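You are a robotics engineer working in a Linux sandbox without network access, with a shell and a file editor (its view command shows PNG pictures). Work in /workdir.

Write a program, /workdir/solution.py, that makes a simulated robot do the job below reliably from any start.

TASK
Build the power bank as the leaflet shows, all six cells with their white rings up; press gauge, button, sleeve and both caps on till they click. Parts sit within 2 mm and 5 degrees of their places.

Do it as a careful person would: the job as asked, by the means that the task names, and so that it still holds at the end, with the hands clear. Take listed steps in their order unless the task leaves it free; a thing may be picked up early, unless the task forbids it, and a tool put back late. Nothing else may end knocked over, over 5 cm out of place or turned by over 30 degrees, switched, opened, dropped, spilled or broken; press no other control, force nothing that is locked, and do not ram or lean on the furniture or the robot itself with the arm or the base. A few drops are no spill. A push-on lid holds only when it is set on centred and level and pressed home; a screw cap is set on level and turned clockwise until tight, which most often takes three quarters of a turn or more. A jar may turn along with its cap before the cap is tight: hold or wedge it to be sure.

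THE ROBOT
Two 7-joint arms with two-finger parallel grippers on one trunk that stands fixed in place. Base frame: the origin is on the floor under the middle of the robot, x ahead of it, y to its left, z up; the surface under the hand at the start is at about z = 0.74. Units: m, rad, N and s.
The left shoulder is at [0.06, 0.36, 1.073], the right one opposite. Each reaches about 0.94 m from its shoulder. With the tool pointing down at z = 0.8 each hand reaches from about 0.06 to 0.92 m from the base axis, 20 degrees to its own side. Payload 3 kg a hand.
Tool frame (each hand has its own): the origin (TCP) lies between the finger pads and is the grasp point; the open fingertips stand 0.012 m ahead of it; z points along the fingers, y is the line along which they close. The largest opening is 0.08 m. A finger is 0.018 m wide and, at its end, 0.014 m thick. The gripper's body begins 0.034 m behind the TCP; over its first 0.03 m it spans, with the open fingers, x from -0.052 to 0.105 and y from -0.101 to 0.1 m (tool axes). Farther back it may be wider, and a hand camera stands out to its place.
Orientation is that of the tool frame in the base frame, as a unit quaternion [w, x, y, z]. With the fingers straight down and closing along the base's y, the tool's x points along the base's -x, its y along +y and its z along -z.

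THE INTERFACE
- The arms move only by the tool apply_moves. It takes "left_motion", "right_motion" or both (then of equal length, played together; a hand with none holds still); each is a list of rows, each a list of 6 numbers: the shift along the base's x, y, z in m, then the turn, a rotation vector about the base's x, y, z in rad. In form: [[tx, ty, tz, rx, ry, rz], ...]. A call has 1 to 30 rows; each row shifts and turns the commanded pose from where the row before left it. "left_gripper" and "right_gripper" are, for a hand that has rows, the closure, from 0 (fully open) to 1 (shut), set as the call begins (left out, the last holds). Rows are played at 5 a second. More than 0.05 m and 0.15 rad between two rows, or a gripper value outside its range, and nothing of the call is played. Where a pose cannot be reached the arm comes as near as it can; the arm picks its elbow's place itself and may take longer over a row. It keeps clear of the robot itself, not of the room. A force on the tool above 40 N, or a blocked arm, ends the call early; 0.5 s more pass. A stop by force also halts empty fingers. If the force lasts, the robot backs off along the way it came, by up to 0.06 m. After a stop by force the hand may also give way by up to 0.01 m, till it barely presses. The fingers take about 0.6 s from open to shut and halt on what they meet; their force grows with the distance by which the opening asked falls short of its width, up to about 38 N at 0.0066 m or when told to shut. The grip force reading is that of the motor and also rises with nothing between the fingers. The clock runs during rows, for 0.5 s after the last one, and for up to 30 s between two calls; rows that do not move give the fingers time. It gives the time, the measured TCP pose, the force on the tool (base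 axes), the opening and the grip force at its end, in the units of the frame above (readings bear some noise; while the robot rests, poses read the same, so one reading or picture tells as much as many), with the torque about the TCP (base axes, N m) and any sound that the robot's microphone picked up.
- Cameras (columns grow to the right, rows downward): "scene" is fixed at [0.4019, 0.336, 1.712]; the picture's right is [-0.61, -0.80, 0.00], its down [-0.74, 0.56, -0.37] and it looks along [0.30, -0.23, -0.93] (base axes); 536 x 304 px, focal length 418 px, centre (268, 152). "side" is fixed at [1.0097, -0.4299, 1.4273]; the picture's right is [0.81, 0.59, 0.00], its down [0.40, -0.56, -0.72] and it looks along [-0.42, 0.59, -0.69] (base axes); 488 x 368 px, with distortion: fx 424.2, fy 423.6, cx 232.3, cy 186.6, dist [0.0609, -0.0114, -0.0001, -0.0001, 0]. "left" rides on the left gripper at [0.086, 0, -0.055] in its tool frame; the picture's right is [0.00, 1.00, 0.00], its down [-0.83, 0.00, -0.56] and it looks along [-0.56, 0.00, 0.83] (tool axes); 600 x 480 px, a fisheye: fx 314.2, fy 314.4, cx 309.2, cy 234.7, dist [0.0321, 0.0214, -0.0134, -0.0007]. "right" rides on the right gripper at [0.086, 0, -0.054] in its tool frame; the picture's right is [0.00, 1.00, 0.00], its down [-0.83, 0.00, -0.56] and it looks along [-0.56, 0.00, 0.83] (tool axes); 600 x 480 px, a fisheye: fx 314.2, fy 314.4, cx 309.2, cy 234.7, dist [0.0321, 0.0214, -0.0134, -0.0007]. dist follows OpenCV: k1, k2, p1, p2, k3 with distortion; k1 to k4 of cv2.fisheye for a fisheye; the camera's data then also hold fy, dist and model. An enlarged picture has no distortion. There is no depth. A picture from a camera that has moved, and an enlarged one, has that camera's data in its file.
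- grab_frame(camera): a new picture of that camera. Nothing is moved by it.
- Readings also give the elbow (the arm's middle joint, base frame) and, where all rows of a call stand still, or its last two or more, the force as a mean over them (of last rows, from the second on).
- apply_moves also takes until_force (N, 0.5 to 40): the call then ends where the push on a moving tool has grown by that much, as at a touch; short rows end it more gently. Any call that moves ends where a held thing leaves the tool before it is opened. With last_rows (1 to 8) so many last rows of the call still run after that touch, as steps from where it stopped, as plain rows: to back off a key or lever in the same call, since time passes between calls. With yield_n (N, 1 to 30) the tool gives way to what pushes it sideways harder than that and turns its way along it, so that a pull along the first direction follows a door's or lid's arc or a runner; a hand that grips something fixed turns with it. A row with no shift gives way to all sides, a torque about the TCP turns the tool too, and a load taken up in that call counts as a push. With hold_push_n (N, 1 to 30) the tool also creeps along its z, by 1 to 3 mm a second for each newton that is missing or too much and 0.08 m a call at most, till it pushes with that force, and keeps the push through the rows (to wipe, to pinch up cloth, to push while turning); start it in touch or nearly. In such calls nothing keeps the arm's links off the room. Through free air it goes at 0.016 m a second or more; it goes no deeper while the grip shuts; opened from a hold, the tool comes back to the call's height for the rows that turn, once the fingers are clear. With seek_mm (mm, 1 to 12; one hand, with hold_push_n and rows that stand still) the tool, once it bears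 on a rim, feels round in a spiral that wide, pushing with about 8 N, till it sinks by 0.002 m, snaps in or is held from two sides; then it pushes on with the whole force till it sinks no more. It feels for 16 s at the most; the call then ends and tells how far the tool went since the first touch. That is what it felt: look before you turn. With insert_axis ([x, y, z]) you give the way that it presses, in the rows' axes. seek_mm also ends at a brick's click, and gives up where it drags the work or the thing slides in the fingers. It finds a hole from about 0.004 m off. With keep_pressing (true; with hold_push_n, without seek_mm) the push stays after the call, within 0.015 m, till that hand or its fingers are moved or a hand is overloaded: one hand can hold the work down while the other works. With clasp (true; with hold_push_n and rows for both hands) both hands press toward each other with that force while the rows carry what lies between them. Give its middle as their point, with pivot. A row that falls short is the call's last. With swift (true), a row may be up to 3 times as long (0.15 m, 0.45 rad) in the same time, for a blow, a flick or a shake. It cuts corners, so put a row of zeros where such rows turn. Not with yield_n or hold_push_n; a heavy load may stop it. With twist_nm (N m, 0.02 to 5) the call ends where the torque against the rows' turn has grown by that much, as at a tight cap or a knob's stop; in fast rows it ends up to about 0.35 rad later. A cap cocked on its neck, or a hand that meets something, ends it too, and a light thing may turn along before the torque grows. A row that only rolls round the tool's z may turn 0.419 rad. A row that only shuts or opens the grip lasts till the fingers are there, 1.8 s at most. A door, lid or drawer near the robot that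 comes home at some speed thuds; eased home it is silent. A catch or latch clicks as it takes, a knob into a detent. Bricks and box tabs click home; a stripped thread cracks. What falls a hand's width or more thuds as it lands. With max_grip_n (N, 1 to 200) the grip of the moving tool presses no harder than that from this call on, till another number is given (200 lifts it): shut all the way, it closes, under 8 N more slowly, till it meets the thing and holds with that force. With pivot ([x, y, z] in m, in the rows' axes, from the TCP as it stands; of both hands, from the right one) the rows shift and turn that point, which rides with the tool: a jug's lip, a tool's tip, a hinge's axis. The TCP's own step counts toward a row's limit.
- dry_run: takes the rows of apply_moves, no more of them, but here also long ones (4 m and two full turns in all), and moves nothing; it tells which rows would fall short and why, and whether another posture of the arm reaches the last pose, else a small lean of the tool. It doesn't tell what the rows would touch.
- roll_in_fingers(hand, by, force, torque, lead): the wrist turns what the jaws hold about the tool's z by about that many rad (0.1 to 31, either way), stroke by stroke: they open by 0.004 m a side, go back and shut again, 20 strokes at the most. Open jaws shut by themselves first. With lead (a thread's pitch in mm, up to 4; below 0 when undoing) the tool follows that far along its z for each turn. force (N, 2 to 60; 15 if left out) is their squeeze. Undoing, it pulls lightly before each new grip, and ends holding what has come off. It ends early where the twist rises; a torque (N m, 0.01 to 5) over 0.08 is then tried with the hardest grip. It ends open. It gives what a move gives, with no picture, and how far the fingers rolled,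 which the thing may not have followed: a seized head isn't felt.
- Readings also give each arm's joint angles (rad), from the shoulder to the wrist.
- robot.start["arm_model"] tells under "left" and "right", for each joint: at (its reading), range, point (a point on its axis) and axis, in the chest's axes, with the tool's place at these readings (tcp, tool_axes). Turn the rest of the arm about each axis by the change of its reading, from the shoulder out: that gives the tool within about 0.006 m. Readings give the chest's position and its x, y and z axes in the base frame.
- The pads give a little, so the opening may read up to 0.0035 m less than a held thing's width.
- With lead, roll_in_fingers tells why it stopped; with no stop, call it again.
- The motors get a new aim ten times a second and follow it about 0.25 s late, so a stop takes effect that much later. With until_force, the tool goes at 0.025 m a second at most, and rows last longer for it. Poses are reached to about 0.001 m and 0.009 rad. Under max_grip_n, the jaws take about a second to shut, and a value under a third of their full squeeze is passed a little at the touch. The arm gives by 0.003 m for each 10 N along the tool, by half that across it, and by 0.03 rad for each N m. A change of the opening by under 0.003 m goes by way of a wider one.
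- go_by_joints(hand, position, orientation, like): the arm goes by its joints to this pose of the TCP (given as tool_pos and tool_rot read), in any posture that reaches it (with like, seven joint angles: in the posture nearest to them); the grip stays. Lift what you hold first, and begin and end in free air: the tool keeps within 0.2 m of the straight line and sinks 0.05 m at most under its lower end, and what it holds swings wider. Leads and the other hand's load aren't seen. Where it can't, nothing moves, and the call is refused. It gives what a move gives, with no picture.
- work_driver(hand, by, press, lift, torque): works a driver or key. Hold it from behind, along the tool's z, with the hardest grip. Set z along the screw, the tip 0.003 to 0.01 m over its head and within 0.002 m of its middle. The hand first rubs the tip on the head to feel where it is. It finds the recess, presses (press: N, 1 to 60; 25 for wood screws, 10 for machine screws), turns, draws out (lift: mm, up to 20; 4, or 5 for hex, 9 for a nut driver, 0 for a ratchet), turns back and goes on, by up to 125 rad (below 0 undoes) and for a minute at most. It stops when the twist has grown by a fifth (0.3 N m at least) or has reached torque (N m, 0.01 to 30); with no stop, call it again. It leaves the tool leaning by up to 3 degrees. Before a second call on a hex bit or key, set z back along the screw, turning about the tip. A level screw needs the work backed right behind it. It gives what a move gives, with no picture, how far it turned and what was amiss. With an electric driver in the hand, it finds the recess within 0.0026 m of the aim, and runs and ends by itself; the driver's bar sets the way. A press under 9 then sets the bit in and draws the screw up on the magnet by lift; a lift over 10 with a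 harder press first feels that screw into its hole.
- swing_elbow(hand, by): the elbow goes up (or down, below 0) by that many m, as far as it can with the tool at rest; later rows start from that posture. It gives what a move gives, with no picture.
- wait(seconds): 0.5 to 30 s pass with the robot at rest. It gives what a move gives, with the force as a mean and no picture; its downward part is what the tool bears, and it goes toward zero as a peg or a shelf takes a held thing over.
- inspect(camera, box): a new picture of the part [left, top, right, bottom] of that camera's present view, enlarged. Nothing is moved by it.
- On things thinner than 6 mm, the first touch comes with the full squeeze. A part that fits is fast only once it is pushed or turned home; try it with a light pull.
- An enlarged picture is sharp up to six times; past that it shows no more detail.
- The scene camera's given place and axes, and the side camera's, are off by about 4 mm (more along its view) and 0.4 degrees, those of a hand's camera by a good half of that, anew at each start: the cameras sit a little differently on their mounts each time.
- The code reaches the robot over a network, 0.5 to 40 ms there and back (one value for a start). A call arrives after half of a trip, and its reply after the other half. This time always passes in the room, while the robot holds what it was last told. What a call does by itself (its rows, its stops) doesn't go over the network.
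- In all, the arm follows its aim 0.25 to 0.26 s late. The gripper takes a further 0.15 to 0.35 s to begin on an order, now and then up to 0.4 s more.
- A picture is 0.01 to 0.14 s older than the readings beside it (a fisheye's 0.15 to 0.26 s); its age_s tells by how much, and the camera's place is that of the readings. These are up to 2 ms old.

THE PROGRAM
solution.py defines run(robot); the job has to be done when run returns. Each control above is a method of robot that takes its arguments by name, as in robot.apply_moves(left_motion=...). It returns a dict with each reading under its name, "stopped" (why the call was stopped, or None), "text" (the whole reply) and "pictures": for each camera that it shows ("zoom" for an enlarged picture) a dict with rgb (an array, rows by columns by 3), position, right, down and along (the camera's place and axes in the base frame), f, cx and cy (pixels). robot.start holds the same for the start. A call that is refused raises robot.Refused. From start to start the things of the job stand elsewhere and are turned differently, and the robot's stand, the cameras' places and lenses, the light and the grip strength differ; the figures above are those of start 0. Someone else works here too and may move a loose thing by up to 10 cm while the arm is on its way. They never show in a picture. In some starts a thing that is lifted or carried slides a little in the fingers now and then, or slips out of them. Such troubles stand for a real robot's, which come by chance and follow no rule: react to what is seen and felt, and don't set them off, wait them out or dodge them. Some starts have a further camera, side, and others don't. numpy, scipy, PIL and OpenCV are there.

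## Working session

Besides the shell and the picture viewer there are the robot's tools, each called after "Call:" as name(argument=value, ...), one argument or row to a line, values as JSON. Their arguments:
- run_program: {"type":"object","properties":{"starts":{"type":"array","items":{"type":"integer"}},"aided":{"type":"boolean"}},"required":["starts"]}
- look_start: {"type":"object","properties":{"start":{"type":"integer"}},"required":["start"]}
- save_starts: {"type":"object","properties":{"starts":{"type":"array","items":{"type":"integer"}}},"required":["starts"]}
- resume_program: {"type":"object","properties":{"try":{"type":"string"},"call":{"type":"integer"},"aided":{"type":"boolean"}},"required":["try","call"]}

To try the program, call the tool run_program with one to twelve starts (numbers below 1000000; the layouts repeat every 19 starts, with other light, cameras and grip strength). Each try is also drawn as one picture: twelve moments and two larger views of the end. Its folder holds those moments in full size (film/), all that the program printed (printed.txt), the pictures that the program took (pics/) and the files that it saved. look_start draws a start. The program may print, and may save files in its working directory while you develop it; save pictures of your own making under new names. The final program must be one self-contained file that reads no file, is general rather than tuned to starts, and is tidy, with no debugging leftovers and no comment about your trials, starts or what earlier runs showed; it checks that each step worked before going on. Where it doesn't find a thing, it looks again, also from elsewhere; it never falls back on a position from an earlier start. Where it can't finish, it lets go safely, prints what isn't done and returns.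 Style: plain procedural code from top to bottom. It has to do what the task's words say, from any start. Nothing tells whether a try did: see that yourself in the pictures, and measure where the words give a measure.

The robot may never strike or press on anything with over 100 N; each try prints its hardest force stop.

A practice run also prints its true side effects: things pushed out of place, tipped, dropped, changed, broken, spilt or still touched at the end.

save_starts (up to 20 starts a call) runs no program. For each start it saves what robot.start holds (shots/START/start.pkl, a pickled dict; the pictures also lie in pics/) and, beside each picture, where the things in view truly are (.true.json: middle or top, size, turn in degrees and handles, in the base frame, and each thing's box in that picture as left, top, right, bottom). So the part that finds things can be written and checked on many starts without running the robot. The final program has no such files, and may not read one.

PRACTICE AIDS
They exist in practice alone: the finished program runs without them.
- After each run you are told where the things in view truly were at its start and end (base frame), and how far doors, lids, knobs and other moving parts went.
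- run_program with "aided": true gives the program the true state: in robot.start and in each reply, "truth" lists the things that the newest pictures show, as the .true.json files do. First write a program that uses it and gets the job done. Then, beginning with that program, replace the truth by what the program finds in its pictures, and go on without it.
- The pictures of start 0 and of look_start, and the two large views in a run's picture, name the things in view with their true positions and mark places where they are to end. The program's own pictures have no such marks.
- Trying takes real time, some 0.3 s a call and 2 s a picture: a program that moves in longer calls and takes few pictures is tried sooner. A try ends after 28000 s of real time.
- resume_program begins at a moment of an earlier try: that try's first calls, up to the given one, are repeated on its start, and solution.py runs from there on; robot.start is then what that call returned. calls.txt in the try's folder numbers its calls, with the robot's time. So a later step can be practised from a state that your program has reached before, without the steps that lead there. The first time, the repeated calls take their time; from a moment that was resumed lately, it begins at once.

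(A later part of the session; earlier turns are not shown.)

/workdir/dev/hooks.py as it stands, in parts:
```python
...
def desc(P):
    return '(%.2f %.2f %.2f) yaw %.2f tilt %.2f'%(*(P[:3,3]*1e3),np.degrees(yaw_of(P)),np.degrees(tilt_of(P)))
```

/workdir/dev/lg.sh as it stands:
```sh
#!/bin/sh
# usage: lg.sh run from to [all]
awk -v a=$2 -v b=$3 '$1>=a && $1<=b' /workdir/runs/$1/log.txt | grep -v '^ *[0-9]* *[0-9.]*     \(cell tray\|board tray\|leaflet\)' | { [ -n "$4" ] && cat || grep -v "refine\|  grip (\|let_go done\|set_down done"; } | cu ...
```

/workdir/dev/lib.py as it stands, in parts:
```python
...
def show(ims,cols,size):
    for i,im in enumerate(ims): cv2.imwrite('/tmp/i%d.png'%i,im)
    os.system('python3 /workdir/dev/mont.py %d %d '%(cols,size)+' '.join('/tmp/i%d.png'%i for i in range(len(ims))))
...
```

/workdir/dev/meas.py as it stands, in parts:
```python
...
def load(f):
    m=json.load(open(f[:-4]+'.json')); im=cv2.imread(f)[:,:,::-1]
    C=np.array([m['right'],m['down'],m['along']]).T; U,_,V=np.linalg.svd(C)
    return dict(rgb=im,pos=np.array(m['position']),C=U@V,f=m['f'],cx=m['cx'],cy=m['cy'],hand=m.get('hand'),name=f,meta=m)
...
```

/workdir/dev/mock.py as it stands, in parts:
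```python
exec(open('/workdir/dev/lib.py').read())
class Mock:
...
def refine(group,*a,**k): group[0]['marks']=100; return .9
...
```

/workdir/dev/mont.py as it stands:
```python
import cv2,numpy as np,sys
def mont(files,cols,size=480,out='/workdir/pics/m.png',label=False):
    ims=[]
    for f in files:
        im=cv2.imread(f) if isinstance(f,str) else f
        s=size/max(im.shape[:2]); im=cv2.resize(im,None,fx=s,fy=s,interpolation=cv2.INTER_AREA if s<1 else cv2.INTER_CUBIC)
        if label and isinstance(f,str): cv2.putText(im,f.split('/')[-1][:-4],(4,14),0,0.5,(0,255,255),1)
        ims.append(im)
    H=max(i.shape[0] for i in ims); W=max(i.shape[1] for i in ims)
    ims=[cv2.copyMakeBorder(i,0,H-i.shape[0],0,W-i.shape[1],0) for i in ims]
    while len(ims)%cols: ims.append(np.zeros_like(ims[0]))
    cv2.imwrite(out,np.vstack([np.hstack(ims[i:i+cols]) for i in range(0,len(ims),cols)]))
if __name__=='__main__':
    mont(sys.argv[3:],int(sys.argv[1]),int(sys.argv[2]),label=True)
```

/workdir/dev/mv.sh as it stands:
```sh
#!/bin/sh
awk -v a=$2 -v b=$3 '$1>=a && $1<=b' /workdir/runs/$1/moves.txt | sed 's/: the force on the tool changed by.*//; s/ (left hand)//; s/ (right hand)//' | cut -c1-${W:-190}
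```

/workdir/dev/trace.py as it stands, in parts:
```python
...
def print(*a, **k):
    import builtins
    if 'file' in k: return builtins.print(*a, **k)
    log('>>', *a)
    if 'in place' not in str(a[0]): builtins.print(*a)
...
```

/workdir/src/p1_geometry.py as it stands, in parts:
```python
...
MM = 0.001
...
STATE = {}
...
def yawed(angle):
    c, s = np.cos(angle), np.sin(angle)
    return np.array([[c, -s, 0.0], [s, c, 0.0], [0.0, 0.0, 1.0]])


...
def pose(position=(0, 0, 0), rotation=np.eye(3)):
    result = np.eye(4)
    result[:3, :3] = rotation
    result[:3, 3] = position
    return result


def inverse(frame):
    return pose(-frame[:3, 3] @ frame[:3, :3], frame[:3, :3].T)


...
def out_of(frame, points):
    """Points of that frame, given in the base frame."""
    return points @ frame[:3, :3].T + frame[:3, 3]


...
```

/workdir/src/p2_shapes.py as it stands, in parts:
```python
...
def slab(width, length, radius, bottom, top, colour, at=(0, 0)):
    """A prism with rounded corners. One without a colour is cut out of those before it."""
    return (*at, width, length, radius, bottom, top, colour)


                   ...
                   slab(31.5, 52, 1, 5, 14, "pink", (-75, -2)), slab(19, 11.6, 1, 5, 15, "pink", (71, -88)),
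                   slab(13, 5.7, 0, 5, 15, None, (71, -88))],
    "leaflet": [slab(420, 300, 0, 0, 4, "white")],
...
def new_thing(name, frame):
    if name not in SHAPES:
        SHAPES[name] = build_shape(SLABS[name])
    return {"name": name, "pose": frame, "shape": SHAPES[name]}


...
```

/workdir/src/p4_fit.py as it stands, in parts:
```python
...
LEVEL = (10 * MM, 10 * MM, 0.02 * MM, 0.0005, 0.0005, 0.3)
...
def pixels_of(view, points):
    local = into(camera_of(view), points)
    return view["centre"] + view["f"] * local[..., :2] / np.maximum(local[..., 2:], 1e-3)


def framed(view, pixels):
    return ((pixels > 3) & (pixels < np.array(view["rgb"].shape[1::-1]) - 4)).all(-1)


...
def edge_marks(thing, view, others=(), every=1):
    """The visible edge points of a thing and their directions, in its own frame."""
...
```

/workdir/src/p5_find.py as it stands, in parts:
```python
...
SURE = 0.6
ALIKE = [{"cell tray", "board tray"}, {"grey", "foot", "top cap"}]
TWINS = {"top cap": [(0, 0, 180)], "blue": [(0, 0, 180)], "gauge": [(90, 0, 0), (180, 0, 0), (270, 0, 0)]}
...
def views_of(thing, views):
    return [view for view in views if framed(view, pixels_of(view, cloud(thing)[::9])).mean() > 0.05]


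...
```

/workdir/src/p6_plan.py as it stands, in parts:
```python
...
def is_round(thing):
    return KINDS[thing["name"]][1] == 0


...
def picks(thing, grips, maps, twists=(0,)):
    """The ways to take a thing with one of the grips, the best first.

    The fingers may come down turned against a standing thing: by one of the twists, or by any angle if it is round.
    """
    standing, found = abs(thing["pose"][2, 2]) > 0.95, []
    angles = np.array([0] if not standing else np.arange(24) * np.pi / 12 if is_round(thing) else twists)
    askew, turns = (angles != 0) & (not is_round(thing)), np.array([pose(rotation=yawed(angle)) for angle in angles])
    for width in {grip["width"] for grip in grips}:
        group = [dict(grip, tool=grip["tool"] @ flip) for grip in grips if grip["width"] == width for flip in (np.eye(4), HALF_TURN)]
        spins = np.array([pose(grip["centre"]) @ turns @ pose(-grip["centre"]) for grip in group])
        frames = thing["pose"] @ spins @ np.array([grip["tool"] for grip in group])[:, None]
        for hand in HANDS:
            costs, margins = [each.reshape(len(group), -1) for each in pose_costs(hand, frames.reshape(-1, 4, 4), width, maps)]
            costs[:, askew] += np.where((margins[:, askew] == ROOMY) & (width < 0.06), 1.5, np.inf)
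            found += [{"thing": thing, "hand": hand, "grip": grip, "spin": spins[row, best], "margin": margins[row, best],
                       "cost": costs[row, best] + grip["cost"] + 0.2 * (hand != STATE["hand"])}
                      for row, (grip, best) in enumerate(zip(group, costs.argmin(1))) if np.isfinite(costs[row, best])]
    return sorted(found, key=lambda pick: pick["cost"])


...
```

```bash
cd /workdir; python3 dev/mont.py 2 700 runs/024_start42/v/0068_examine_foot.jpg runs/024_start42/v/0074_examine_foot.jpg $(ls runs/024_start42/film/* | head -2); grep "board tray" runs/024_start42/log.txt; for s in 38 39 40 41 43 44 45 46 47 48 49; do grep "board tray" runs/024_start$s/log.txt | head -1; done
```

```text
  48   48.6     board tray (723.20 -10.83 739.99) yaw -2.25 tilt 0.01 0.41
 124  174.6     board tray (723.10 -10.76 739.99) yaw -2.21 tilt 0.00 0.38
 201  302.4     board tray (723.22 -10.65 740.00) yaw -2.22 tilt 0.01 0.35
 279  430.9     board tray (722.95 -10.85 740.00) yaw -2.15 tilt 0.00 0.35
 356  556.1     board tray (723.00 -10.86 739.99) yaw -2.19 tilt 0.00 0.40
 426  681.1     board tray (721.55 -10.54 739.99) yaw -2.15 tilt 0.00 0.40
 488  786.0     board tray (721.52 -10.52 739.99) yaw -2.16 tilt 0.01 0.43
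  44   44.5     board tray (700.20 -23.01 740.00) yaw -0.07 tilt 0.00 0.26
  46   46.7     board tray (710.74 19.60 740.00) yaw 0.16 tilt 0.02 0.32
  49   50.5     board tray (710.24 -30.31 740.00) yaw -0.04 tilt 0.01 0.36
  48   48.6     board tray (710.41 -30.38 740.00) yaw 0.05 tilt 0.01 0.31
  44   44.4     board tray (711.22 -29.98 740.00) yaw -0.05 tilt 0.00 0.24
  45   45.8     board tray (710.16 -30.23 740.00) yaw -0.05 tilt 0.01 0.40
  45   45.4     board tray (710.27 -29.85 740.00) yaw 0.06 tilt 0.01 0.33
  51   52.6     board tray (700.33 -32.00 740.00) yaw 2.07 tilt 0.02 0.41
  49   50.4     board tray (710.71 -30.09 740.00) yaw -0.05 tilt 0.00 0.33
  49   50.2     board tray (710.42 19.99 740.00) yaw -0.02 tilt 0.00 0.30
  52   54.0     board tray (711.06 -30.33 740.00) yaw -0.17 tilt 0.01 0.32
```

View /workdir/pics/m.png

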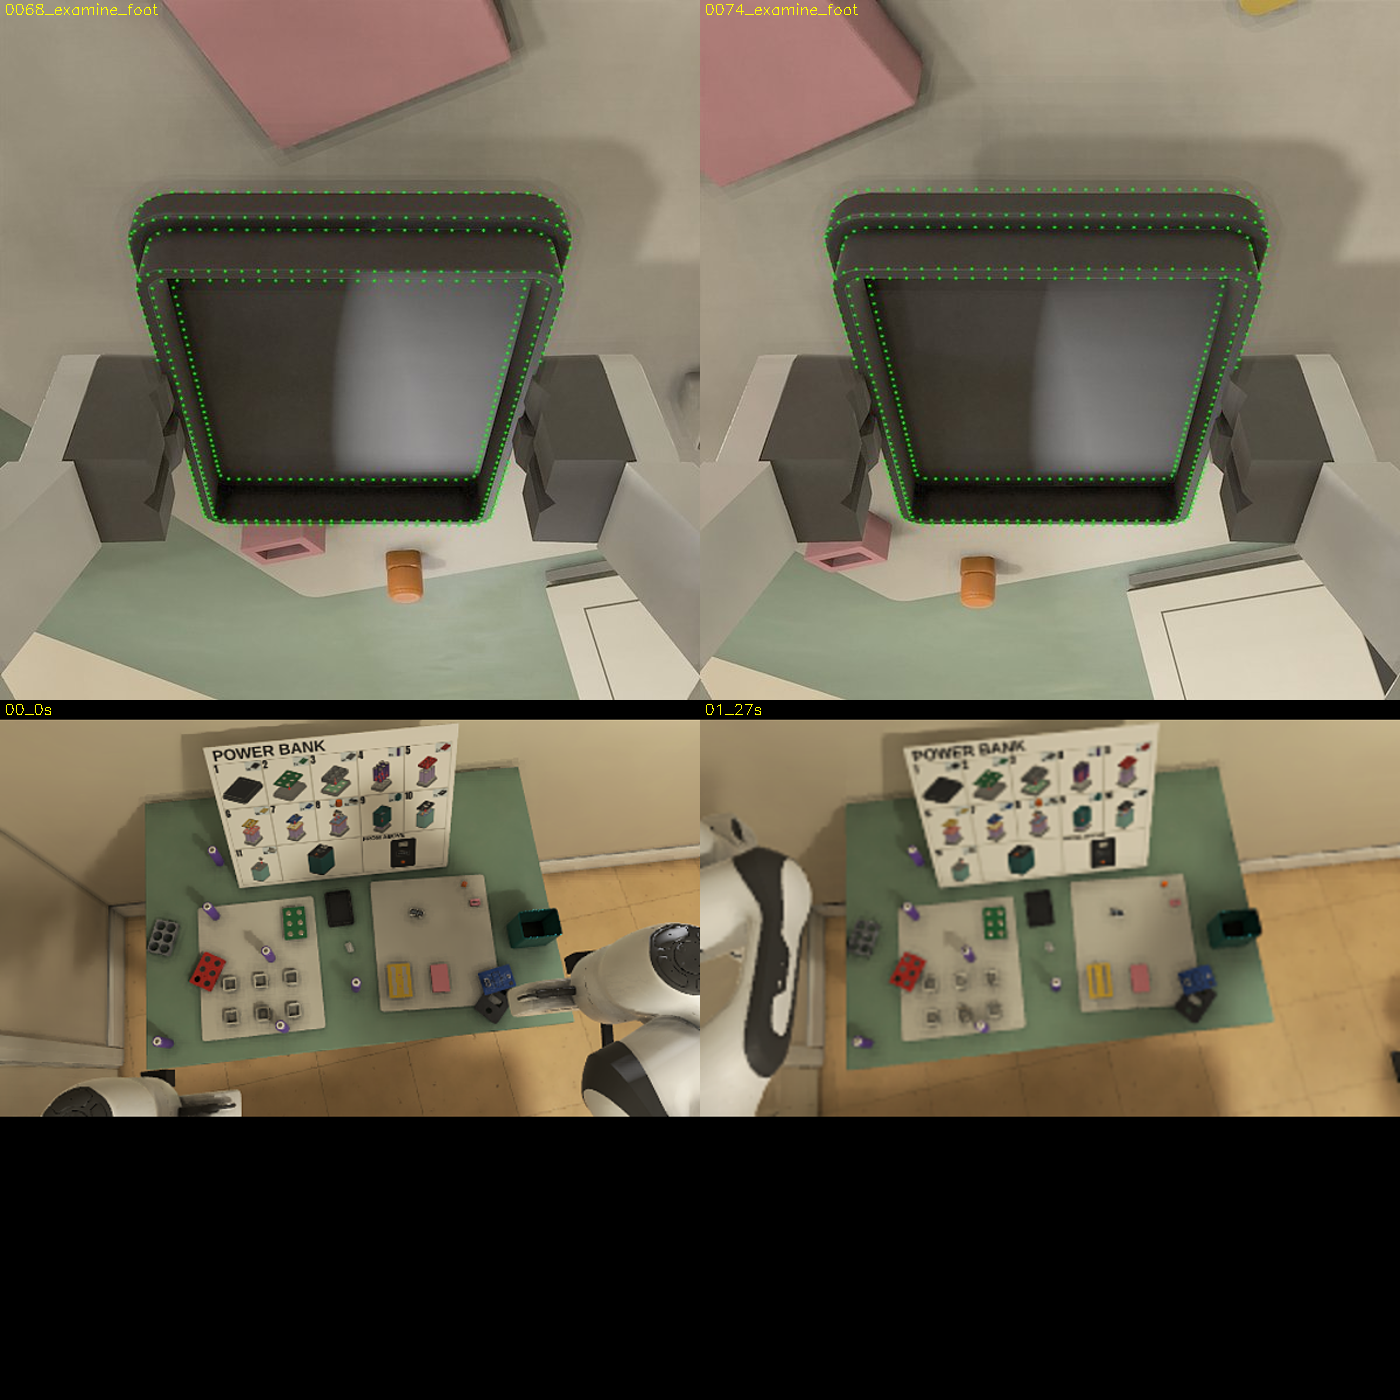

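```bash
cd /workdir; for s in 39 40 41 47 48; do echo == $s; grep -h "stopped in row" runs/024_start$s/moves.txt | grep -v "lower<" | cut -c1-150; done; dev/mv.sh 024_start42 432 442; dev/lg.sh 024_start42 426 442
```

```text
== 39
 202  309.5 l move<set_down<free_hand<clear_hands 9 (732.60 70.30 774.50) yaw -90.32 tilt 0.16 F [ 0.6 -0.3  0.8] gap 43.5/33 q0.3 stopped in row 7 (l
 209  317.6 l move<set_down<free_hand<clear_hands 9 (733.30 71.10 774.20) yaw -89.84 tilt 0.26 F [-0.4  0.2  0.8] gap 43.5/33 q0.3 stopped in row 7 (l
 216  325.8 l move<set_down<free_hand<clear_hands 9 (733.10 70.70 774.40) yaw -89.84 tilt 0.26 F [ 0.1 -1.   0.2] gap 43.5/33 q0.3 stopped in row 7 (l
 793 1249.8 l move<travel<go_over<aim 16 (673.80 35.10 892.20) yaw -59.90 tilt 0.26 F [ 0.4 -0.8 -0.4] gap 0.0/24 q0.4 stopped in row 10 (left hand): 
== 40
 737 1122.4 r move<set_down 11 (634.90 98.10 768.60) yaw 90.43 tilt 36.67 F [0.6 0.8 1.1] gap 11.1/23 q0.8 stopped in row 9 (right hand): the force on
== 41
 457  670.2 l move<set_down 9 (596.10 -68.80 804.20) yaw -0.35 tilt 24.24 F [ 0.3 -0.3 -1. ] gap 17.5/25 q1.3 stopped in row 9 (left hand): the force 
 695 1056.1 r move<set_down<free_hand<clear_hands 9 (601.20 -16.30 813.60) yaw 75.05 tilt 0.87 F [-0.6 -1.1 -0.3] gap 17.4/25 q0.3 stopped in row 8 (r
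 701 1062.7 r move<set_down<free_hand<clear_hands 9 (601.00 -17.00 814.30) yaw 75.05 tilt 0.87 F [-0.2  0.2 -0.1] gap 17.4/25 q0.3 stopped in row 7 (r
== 47
 613  880.5 l move<take 8 (601.30 9.10 766.30) yaw 3.90 tilt 0.95 F [-0.7  0.4  0.1] gap 23.6/0 q1.0 stopped in row 7 (left hand): the force on the to
 666  974.0 r move<take 8 (600.70 8.30 766.10) yaw 3.32 tilt 0.49 F [-0.3  0.1  0.9] gap 24.1/0 q0.9 stopped in row 7 (right hand): the force on the t
 717 1063.0 l move<take 8 (602.40 8.90 766.30) yaw -176.22 tilt 0.23 F [ 1.  -0.4  0.4] gap 24.0/0 q0.7 stopped in row 7 (left hand): the force on the
 776 1168.6 r move<take 8 (602.60 7.50 766.50) yaw -176.45 tilt 0.49 F [ 1.  -0.7 -0.4] gap 24.1/0 q0.3 stopped in row 7 (right hand): the force on th
 835 1273.9 l move<take 8 (601.90 7.60 766.70) yaw 3.55 tilt 1.15 F [-0.3  0.   0.2] gap 23.6/0 q0.5 stopped in row 7 (left hand): the force on the to
 995 1530.8 l move<take 8 (601.80 8.40 766.40) yaw -174.61 tilt 0.34 F [ 0.2 -0.9 -0.5] gap 22.7/0 q2.8 stopped in row 6 (left hand): the force on the
== 48
 944 1355.2 r move<travel<set_down<free_hand 22 (711.80 -16.90 915.50) yaw -28.38 tilt 2.32 F [0.  0.7 3.9] gap 51.6/44 q0.7 heard: pop, pop | stops s
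 950 1364.4 r move<set_down<free_hand<clear_hands 9 (630.90 187.30 775.80) yaw 47.69 tilt 2.42 F [ 0.3 -0.4  1. ] gap 51.2/42 q0.7 stops so far: 1, th
 955 1369.8 r move<set_down<free_hand<clear_hands 9 (630.30 188.20 775.50) yaw 48.82 tilt 2.76 F [1.6 0.3 0.3] gap 51.2/41 q0.7 stops so far: 1, the h
 432  720.7 l move<travel<examine 15 (711.40 18.60 853.10) yaw -15.90 tilt 7.63 F [-0.1  0.4 -0.3] gap 59.7/0 q0.3 
 433  721.9 l move<travel<examine 3 (707.20 18.20 853.70) yaw -15.43 tilt 7.62 F [ 0.  -0.7 -0.1] gap 59.7/0 q0.3 
 437  727.6 l move<travel<take 15 (716.00 2.30 776.80) yaw -89.59 tilt 7.30 F [ 0.1  0.  -0.1] gap 59.7/0 q0.4 
 439  730.1 l move<take 7 (715.20 1.60 766.40) yaw -89.59 tilt 7.30 F [-0.1 -0.8  0.6] gap 59.7/0 q0.4 stopped in row 7
 440  731.4 l move<travel<go_home<clear_hands 3 (715.80 0.50 787.60) yaw -89.59 tilt 7.30 F [0.4 0.  0.1] gap 59.7/0 q0.4 
 441  735.9 l move<travel<go_home<clear_hands 20 (399.20 448.40 1018.50) yaw 0.11 tilt 0.32 F [ 0.6  0.7 -0.3] gap 59.7/0 q0.4 
 442  739.5 r move<photograph_table<survey 15 (757.70 -117.60 1001.00) yaw -80.02 tilt 0.26 F [-0.4  0.5  0.3] gap 79.9/0 q0.3 
 426  681.1 SURVEY 35s 20
 426  681.1     sleeve (716.82 -193.82 740.00) yaw -0.40 tilt 0.00 1.29
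 426  681.1     cell (648.35 150.65 740.00) yaw 0.71 tilt 0.00 1.23
 426  681.1     cell (723.09 306.68 745.01) yaw 20.72 tilt 0.00 1.17
 426  681.1     cell (819.17 410.07 745.03) yaw -0.79 tilt 0.01 1.12
 426  681.1     cell (587.17 290.62 744.96) yaw 5.12 tilt 0.01 1.08
 426  681.1     cell (934.44 397.95 740.01) yaw -0.73 tilt 0.00 1.08
 426  681.1     cell (583.64 506.89 740.00) yaw -0.64 tilt 0.01 1.05
 426  681.1     red (709.16 427.89 744.99) yaw 60.11 tilt 0.00 1.26
 426  681.1     blue (631.48 -115.52 752.14) yaw 10.52 tilt 6.59 0.81
 426  681.1     yellow (649.73 67.29 753.99) yaw 87.85 tilt 0.00 1.32
 426  681.1     green (785.07 254.97 754.02) yaw 89.97 tilt 0.00 1.24
 426  681.1     button (829.10 -86.83 744.78) yaw -10.59 tilt 0.00 0.90
 426  681.1     grey (786.58 512.79 740.00) yaw 71.61 tilt 0.00 0.60
 426  681.1     foot (716.34 -0.68 744.99) yaw 0.28 tilt 0.00 0.64
 426  681.1     top cap (593.76 -106.24 741.52) yaw -133.79 tilt 6.51 0.22
 426  681.1     gauge (778.02 16.41 745.00) yaw 68.34 tilt 5.57 0.73
 426  681.1     dust cap (726.67 154.41 740.00) yaw 17.65 tilt 0.00 0.66
 426  681.1 ==== STEP 0 foot real 1630
 426  681.1 PLAN foot : foot left stage cost 1.2 from (716.34 -0.68 744.99) yaw 0.28 tilt 0.00 to (704.25 -35.25 744.99) yaw 60.00 tilt 0.00 w 48 m 0.006 tool (716.33 0.75 762.90) yaw -89.72
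 434  721.9 EXAMINE foot (715.81 -0.66 745.00) yaw 0.12 tilt 0.01 err [-0.2  0.3  0. ] yaw 0.1 T0 flat  0.7s
 434  721.9 PLAN foot : foot left stage cost 1.2 from (715.81 -0.66 745.00) yaw 0.12 tilt 0.01 to (704.25 -35.25 744.99) yaw 60.00 tilt 0.00 w 48 m 0.006 tool (715.81 0.78 762.91) yaw -89.88
 439  730.1   TROUBLE in take the left arm was stopped: stopped in row 7 (left hand): the force on the tool changed by as much as was asked; the commanded pose now lies on the row's line, as
 439  730.1 TAKE foot (715.57 -0.77 744.90) yaw 0.15 tilt 0.04 err [-0.4  0.2 -0.1] yaw 0.1 T0 flat  0.6s
 439  730.1 >> Trouble with the foot: the left arm was stopped: stopped in row 7 (left hand): the force on the tool changed by as much as was asked; the commanded pose now lies on the row's 
 441  735.9 clear_hands done 
```

```bash
cd /workdir; ls runs/024_start42/film; python3 dev/mont.py 2 800 $(ls runs/024_start42/film/* | tail -4)
```

```text
00_0s.png
01_27s.png
02_79s.png
03_106s.png
04_136s.png
05_170s.png
06_241s.png
07_301s.png
08_392s.png
09_542s.png
10_711s.png
11_861s.png
```

View /workdir/pics/m.png

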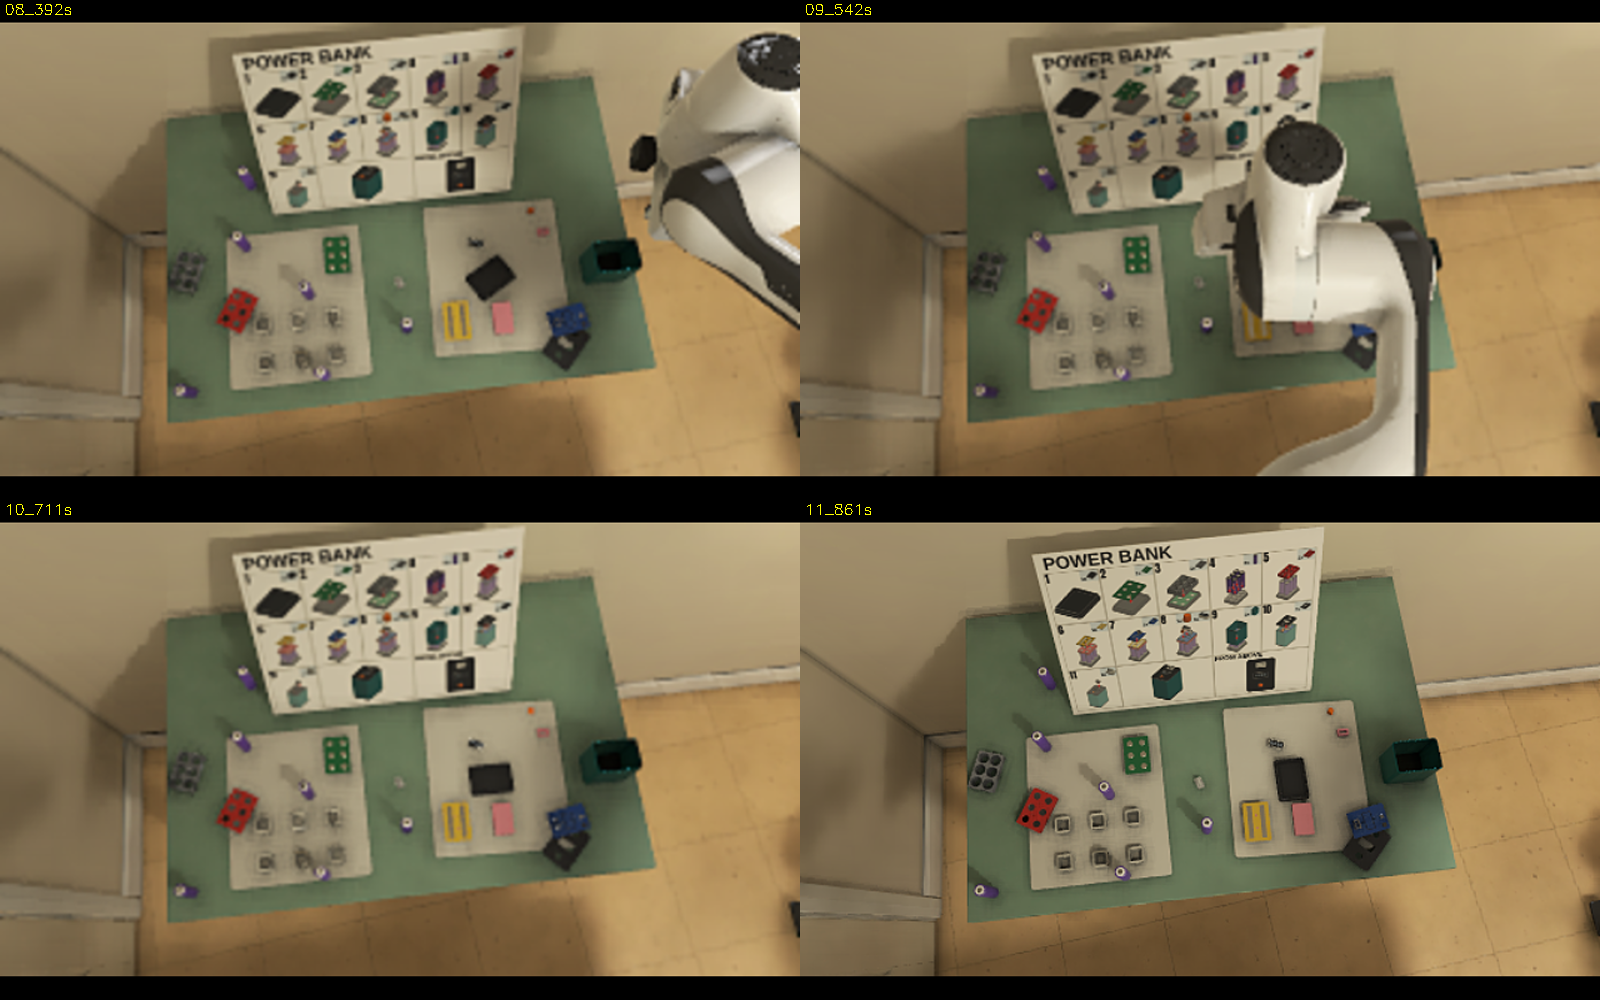

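```bash
cd /workdir; dev/lg.sh 024_start47 585 616 | cut -c1-230; ls runs/024_start47/v | grep jpg | awk -F_ '$1>=590 && $1<=670'; python3 dev/mont.py 3 500 $(ls runs/024_start47/v/*.jpg | awk -F/ '{split($4,a,"_"); if (a[1]>=590 && a[1]<=670) print}' | head -9)
```

```text
 592  845.1 TAKE gauge (882.82 -115.45 752.47) yaw 32.21 tilt 0.29 err [-1.2 -0.5  0.5] yaw -0.8 T3   0.4s
 600  860.3 PLAN gauge : gauge left seat cost 1.1 from (601.14 6.71 745.00) yaw -0.00 tilt 0.00 to (786.36 167.77 815.75) yaw 44.24 tilt 0.30 w 26 m 0.003 tool (601.14 6.71 760.50) yaw -90.0
 607  871.4   choose gauge (600.77 8.96 744.71) yaw 3.43 tilt 1.28
 607  871.4 EXAMINE gauge (600.77 8.96 744.71) yaw 3.43 tilt 1.28 err [-1.1  0.9 -0.3] yaw 0.4 T0 flat  0.3s
 607  871.4 PLAN gauge : gauge left stage cost 0.2 from (600.77 8.96 744.71) yaw 3.43 tilt 1.28 to (600.75 6.75 745.00) yaw 0.00 tilt 0.00 w 12 m 0.006 tool (601.06 8.78 759.95) yaw 3.43 til
 613  880.5   TROUBLE in take the left arm was stopped: stopped in row 7 (left hand): the force on the tool changed by as much as was asked; the commanded pose now lies on the row's line, as
 613  880.5 TAKE gauge (600.95 8.29 746.36) yaw 3.75 tilt 0.90 err [-1.   0.3  1.4] yaw 0.7 T0   0.4s
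 613  880.5 >> Trouble with the gauge: the left arm was stopped: stopped in row 7 (left hand): the force on the tool changed by as much as was asked; the commanded pose now lies on the row's
 615  885.9 clear_hands done 
0596_examine_gauge.jpg
0607_examine_gauge.jpg
0612_take_gauge.jpg
0661_examine_gauge.jpg
0665_take_gauge.jpg
```

View /workdir/pics/m.png

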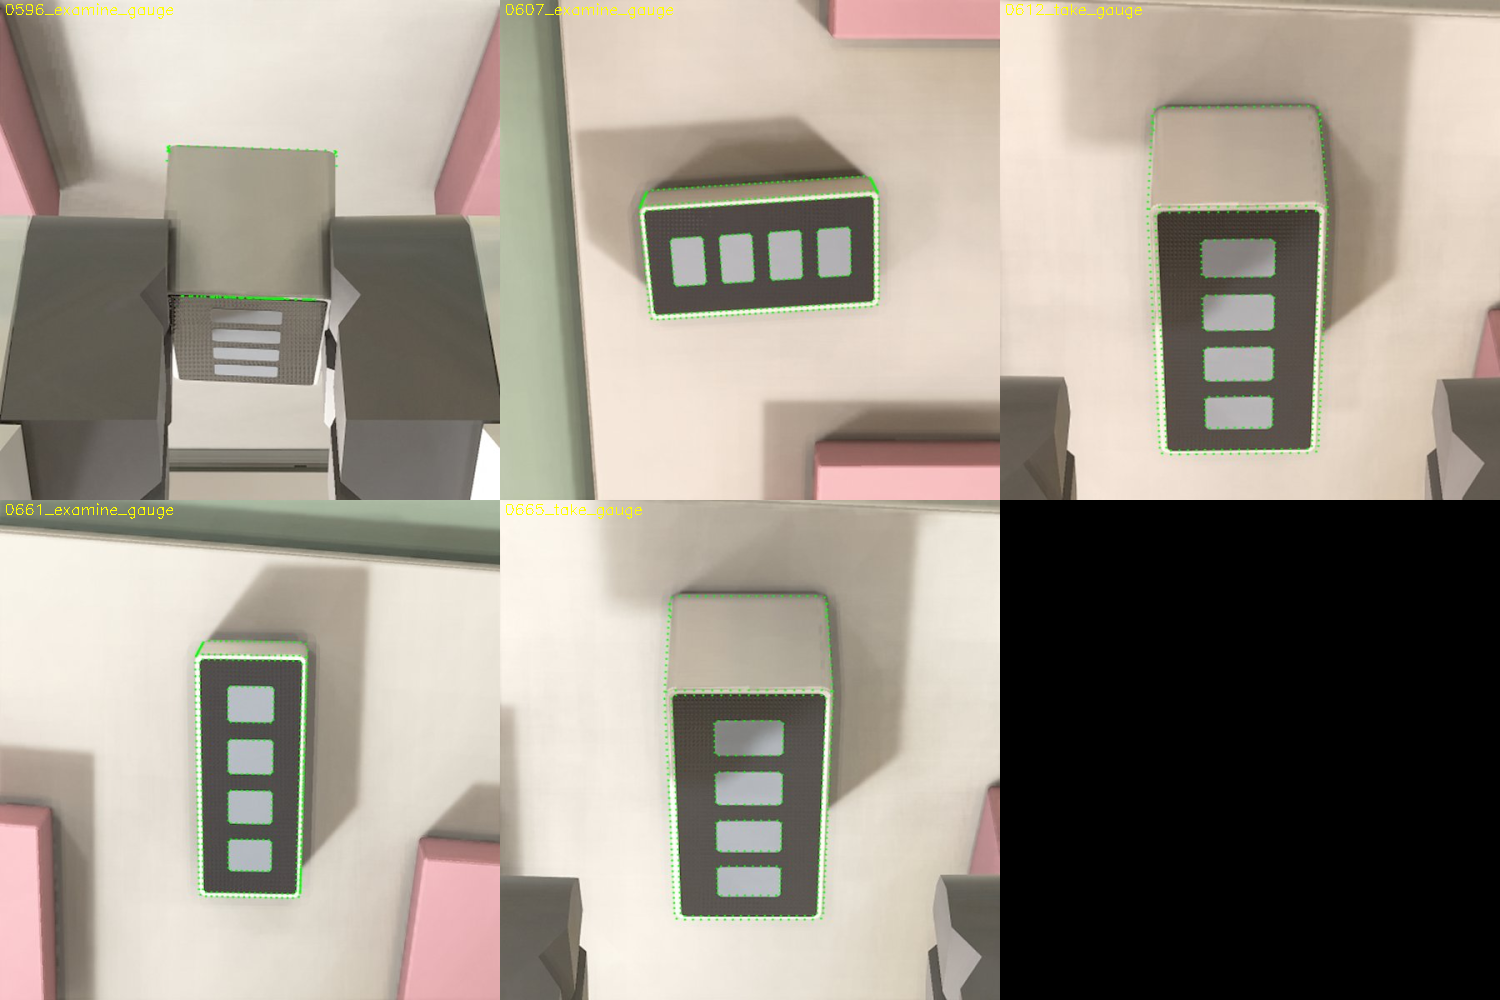

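```bash
cd /workdir; cat > dev/h1.py <<'E'
exec(open('/workdir/dev/lib.py').read())
f=sorted(glob.glob('/workdir/runs/024_start42/survey*.pkl'))[0]
d=pickle.load(open(f,'rb')); STATE.update(mount=d['mount'],given_mount=d['given'],white={},mistakes=[])
T=[new_thing('cell tray',pose([.70954,.32986,.74],yawed(.002))),new_thing('board tray',pose([.7232,-.01083,.74],yawed(np.radians(-2.25))))]
ims=[]
for t in T:
    V=sorted(d['V'],key=lambda v:-len(edge_marks(t,v)))[:2]
    for v in V:
        im=np.ascontiguousarray(v['rgb'][:,:,::-1])
        for p in pixels_of(v,out_of(t['pose'],t['shape']['outline'])): cv2.circle(im,(int(p[0]*16),int(p[1]*16)),10,(255,0,0),-1,cv2.LINE_AA,4)
        ims.append(im)
show(ims,2,800)
E
python3 dev/h1.py; grep -n "pink" /tmp/src_old/p2*.py
```

```text
40:    "cell tray": [slab(260, 230, 6, 0, 5, "white"), slab(31.5, 52, 1, 5, 14, "pink", (75, -75))]
43:    "board tray": [slab(260, 230, 6, 0, 5, "white"), slab(31.5, 52, 1, 5, 14, "pink", (-75, 75)),
44:                   slab(31.5, 52, 1, 5, 14, "pink", (-75, -2)), slab(19, 11.6, 1, 5, 15, "pink", (71, -88)),
49:           "teal", "pink"]
```

View /workdir/pics/m.png

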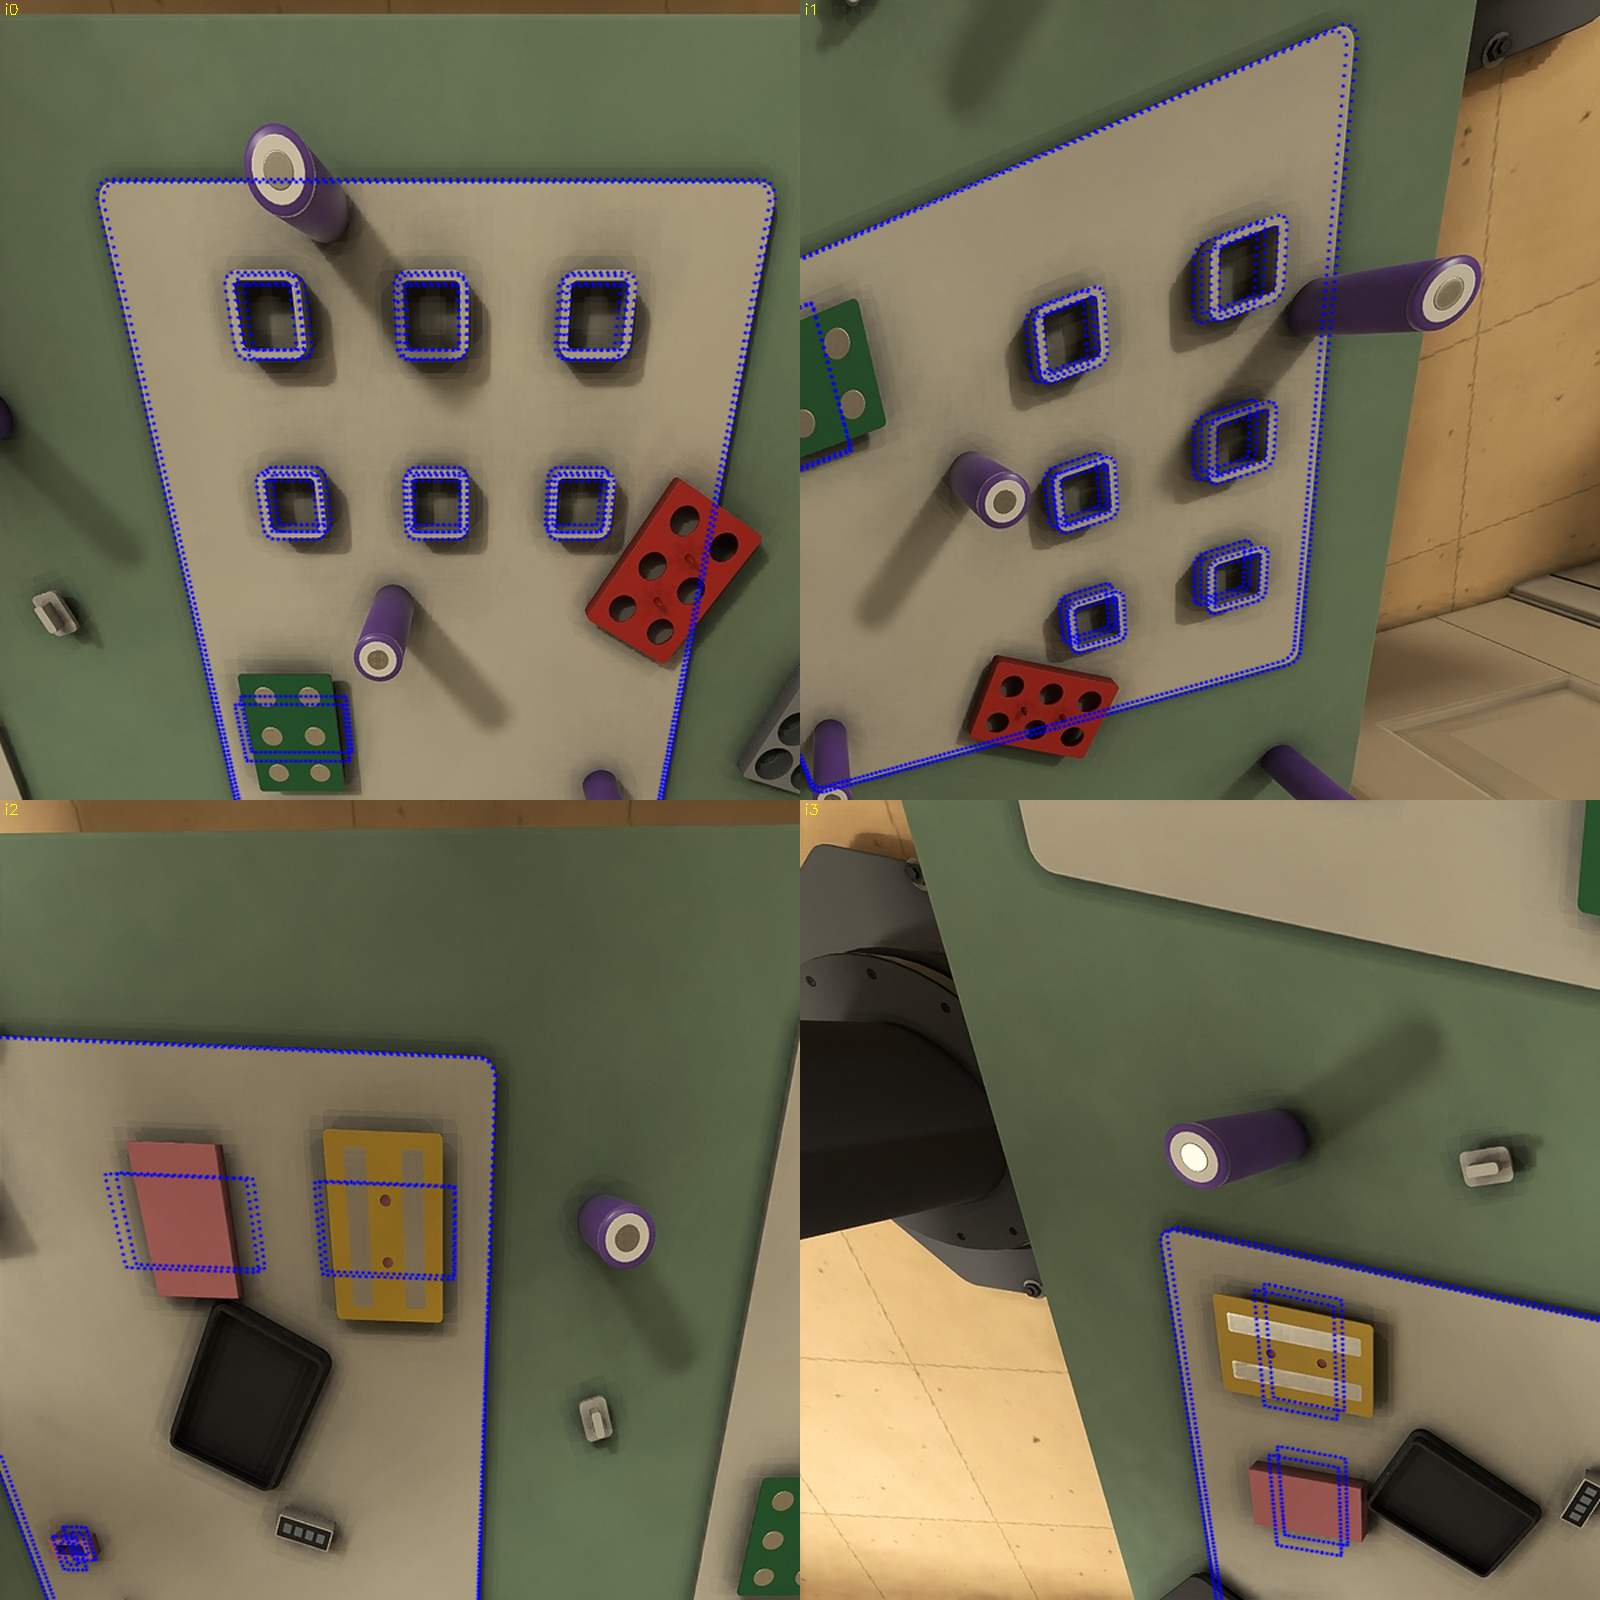

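```bash
cd /workdir; python3 - <<'E'
s=open('src/p2_shapes.py').read()
s=s.replace('slab(31.5, 52, 1, 5, 14','slab(52, 31.5, 1, 5, 14').replace('slab(19, 11.6, 1, 5, 15','slab(11.6, 19, 1, 5, 15').replace('slab(13, 5.7, 0, 5, 15','slab(5.7, 13, 0, 5, 15')
open('src/p2_shapes.py','w').write(s)
s=open('src/p6_plan.py').read()
s=s.replace("""        spins = np.array([pose(grip["centre"]) @ turns @ pose(-grip["centre"]) for grip in group])
""","""        axes = [pose(grip["centre"] * (not is_round(thing))) for grip in group]
        spins = np.array([axis @ turns @ inverse(axis) for axis in axes])
""")
open('src/p6_plan.py','w').write(s)
E
cat >> dev/h1.py <<'E'
t=T[1]; print(refine([t],views_of(t,d['V']),(3,2,1),slack=LEVEL),desc(t['pose']))
ims=[]
for c in ((71,-88,10),(-75,-2,10)):
  P=out_of(t['pose'],np.array(c)*MM)
  for v in [v for v in d['V'] if framed(v,pixels_of(v,P))][:3]:
    p=pixels_of(v,P); k=8 if c[0]>0 else 3; M=np.array([[k,0,250-k*p[0]],[0,k,250-k*p[1]]]); im=cv2.warpAffine(np.ascontiguousarray(v['rgb'][:,:,::-1]),M,(500,500),flags=cv2.INTER_CUBIC)
    for q in (pixels_of(v,out_of(t['pose'],t['shape']['outline']))-p)*k+250: cv2.circle(im,(int(q[0]),int(q[1])),2,(255,0,0),-1)
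    ims.append(im)
show(ims,3,450)
E
python3 dev/h1.py; for s in 38 44 45; do n=$(grep "not between" runs/024_start$s/log.txt | head -1 | awk '{print $1}'); dev/lg.sh 024_start$s $((n-14)) $((n)) | cut -c1-250 | grep -v TROUBLE; dev/mv.sh 024_start$s $((n-9)) $((n)); done
```

```text
0.16372095766839243 (723.01 -10.71 740.00) yaw -2.27 tilt 0.00
  86  132.3 TAKE green (786.67 255.91 765.08) yaw 90.49 tilt 0.33 err [0.7 0.9 0. ] yaw 0.5 T0 flat  0.4s
  89  143.5     ## heard: thud
  89  143.5   AIM green (681.32 -105.05 871.98) yaw -119.33 tilt 0.12 err [ -1.7  -0.1 124.9] yaw 0.7 T6 flat  0.2s
  89  143.5 INSERT green (681.32 -105.05 871.98) yaw -119.33 tilt 0.12 err [ -1.7  -0.1 124.9] yaw 0.7 T6 flat  0.2s
  89  143.5 >> Trouble with the green: the green is not between the fingers.
  80  125.2 l settle<take 2 (784.70 256.00 765.90) yaw 89.84 tilt 0.16 F [-0.1 -0.8  0.3] gap 77.1/0 q0.4 
  81  126.1 l settle<take 2 (786.00 256.60 764.70) yaw 90.40 tilt 0.47 F [-1.3  0.   0.7] gap 77.1/0 q0.4 
  82  127.0 l settle<take 2 (785.80 255.70 766.10) yaw 89.84 tilt 0.16 F [-0.5  0.6  0.1] gap 77.1/0 q0.4 
  83  127.9 l settle<take 2 (785.80 255.70 766.00) yaw 89.84 tilt 0.16 F [ 0.2 -0.2  0.1] gap 77.1/0 q0.4 
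  84  128.8 l settle<take 2 (786.20 256.60 765.80) yaw 90.49 tilt 0.16 F [-0.3  0.  -0.1] gap 77.1/0 q0.4 
  85  130.8 l take 5 (786.30 256.50 765.80) yaw 90.49 tilt 0.36 F [-0.5 -0.4  0.1] gap 63.6/22 q0.4 
  86  132.3 l move<take 5 (786.60 256.20 777.00) yaw 90.49 tilt 0.36 F [ 0.2  0.3 -0.2] gap 63.6/22 q0.4 
  87  133.5 l move<travel<go_over<aim 3 (786.50 256.40 779.70) yaw 90.49 tilt 0.36 F [ 0.3 -0.9 -0.8] gap 63.6/22 q0.4 
  88  140.2 l move<travel<go_over<aim 30 (694.70 -58.70 782.40) yaw -92.27 tilt 0.34 F [-0.1  0.4 -0.3] gap 63.6/22 q0.4 
  89  143.5 l move<travel<go_over<aim 11 (681.20 -105.30 883.90) yaw -119.33 tilt 0.11 F [-1.4  0.1 -0.5] gap 0.0/17 q0.4 heard: thud | stopped in row 11: the held thing left the tool; the c
  91  130.5 TAKE green (785.99 254.90 766.41) yaw 89.89 tilt 0.08 err [ 1.  -0.1  0.4] yaw -0.1 T0 flat  0.5s
  93  133.7   AIM green (760.47 149.07 768.31) yaw 85.64 tilt 0.34 err [ -1.5 -13.9  28.3] yaw -0.4 T0 flat  0.2s
  93  133.7 INSERT green (760.47 149.07 768.31) yaw 85.64 tilt 0.34 err [ -1.5 -13.9  28.3] yaw -0.4 T0 flat  0.2s
  93  133.7 >> Trouble with the green: the green is not between the fingers.
  84  122.4 l settle<take 2 (785.40 253.70 767.10) yaw -0.11 tilt 0.00 F [0.3 0.  0.5] gap 55.9/0 q0.3 
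  85  123.3 l settle<take 2 (786.00 254.20 765.50) yaw 0.23 tilt 0.34 F [0.3 0.8 0.2] gap 55.9/0 q0.3 
  86  124.3 l settle<take 2 (786.30 255.30 765.50) yaw 0.23 tilt 0.34 F [-0.1  0.3 -0.8] gap 55.9/0 q0.3 
  87  125.2 l settle<take 2 (785.80 255.20 767.20) yaw 0.23 tilt 0.11 F [-0.5 -0.1  0.3] gap 55.9/0 q0.3 
  88  126.1 l settle<take 2 (785.80 255.20 767.00) yaw 0.23 tilt 0.11 F [-0.5 -0.1  0. ] gap 55.9/0 q0.3 
  89  127.1 l settle<take 2 (786.70 254.90 766.40) yaw -0.11 tilt 0.34 F [-0.7 -0.8  0. ] gap 55.9/0 q0.3 
  90  129.0 l take 5 (786.70 254.90 766.40) yaw -0.11 tilt 0.34 F [ 0.5 -1.1  0.3] gap 42.3/41 q0.3 
  91  130.5 l move<take 5 (786.50 254.90 778.80) yaw -0.11 tilt 0.34 F [ 0.7 -0.3 -0.5] gap 42.3/41 q0.3 
  92  131.8 l move<travel<go_over<aim 3 (786.50 255.00 781.30) yaw -0.11 tilt 0.34 F [ 0.1  0.5 -0.5] gap 42.3/41 q0.3 
  93  133.7 l move<travel<go_over<aim 25 (761.00 149.10 780.70) yaw -4.36 tilt 0.41 F [ 0.2 -1.  -0.3] gap 0.3/24 q0.4 stopped in row 7: the held thing left the tool; the commanded pose is n
 485  673.6 TAKE yellow (634.64 45.16 767.92) yaw 90.00 tilt 0.94 err [-0.4  0.1  1.5] yaw -0.0 T0   0.5s
 487  679.2   AIM yellow (683.52 -103.42 894.32) yaw -178.63 tilt 0.52 err [ 23.5  44.6 136.9] yaw 44.4 T138   0.2s
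 487  679.2 INSERT yellow (683.52 -103.42 894.32) yaw -178.63 tilt 0.52 err [ 23.5  44.6 136.9] yaw 44.4 T138   0.2s
 487  679.2 >> Trouble with the yellow: the yellow is not between the fingers.
 478  665.8 l settle<take 2 (635.10 44.60 767.10) yaw -90.40 tilt 1.31 F [ 0.   0.5 -1.3] gap 76.0/0 q0.6 
 479  666.7 l settle<take 2 (635.30 45.60 766.00) yaw -90.32 tilt 0.83 F [0.2 0.4 0.8] gap 76.0/0 q0.6 
 480  667.6 l settle<take 2 (635.20 44.50 767.10) yaw -89.84 tilt 0.83 F [-0.4  1.2  0.1] gap 76.0/0 q0.6 
 481  668.5 l settle<take 2 (636.10 44.50 765.90) yaw -89.84 tilt 0.87 F [ 0.  -0.1  0.6] gap 76.0/0 q0.6 
 482  669.5 l settle<take 2 (635.10 44.70 765.90) yaw -90.40 tilt 0.83 F [ 0.3 -0.6 -1.1] gap 76.0/0 q0.6 
 483  670.4 l settle<take 2 (635.40 44.60 766.70) yaw -90.40 tilt 0.83 F [ 0.1  0.3 -0.2] gap 76.0/0 q0.6 
 484  672.1 l take 5 (635.40 44.70 766.60) yaw -90.00 tilt 0.83 F [0.6 0.1 0.4] gap 63.0/26 q0.6 
 485  673.6 l move<take 5 (634.70 45.00 779.30) yaw -90.00 tilt 0.87 F [-0.4  0.  -0.1] gap 63.0/26 q0.6 
 486  674.9 l move<travel<go_over<aim 3 (634.90 45.90 781.50) yaw -90.00 tilt 0.83 F [-0.3 -0.6  0.1] gap 63.0/26 q0.6 
 487  679.2 l move<travel<go_over<aim 21 (683.40 -103.40 905.70) yaw 1.38 tilt 0.58 F [1.3 1.8 1.8] gap 0.0/20 q0.9 stopped in row 19: the held thing left the tool; the commanded pose is now
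```

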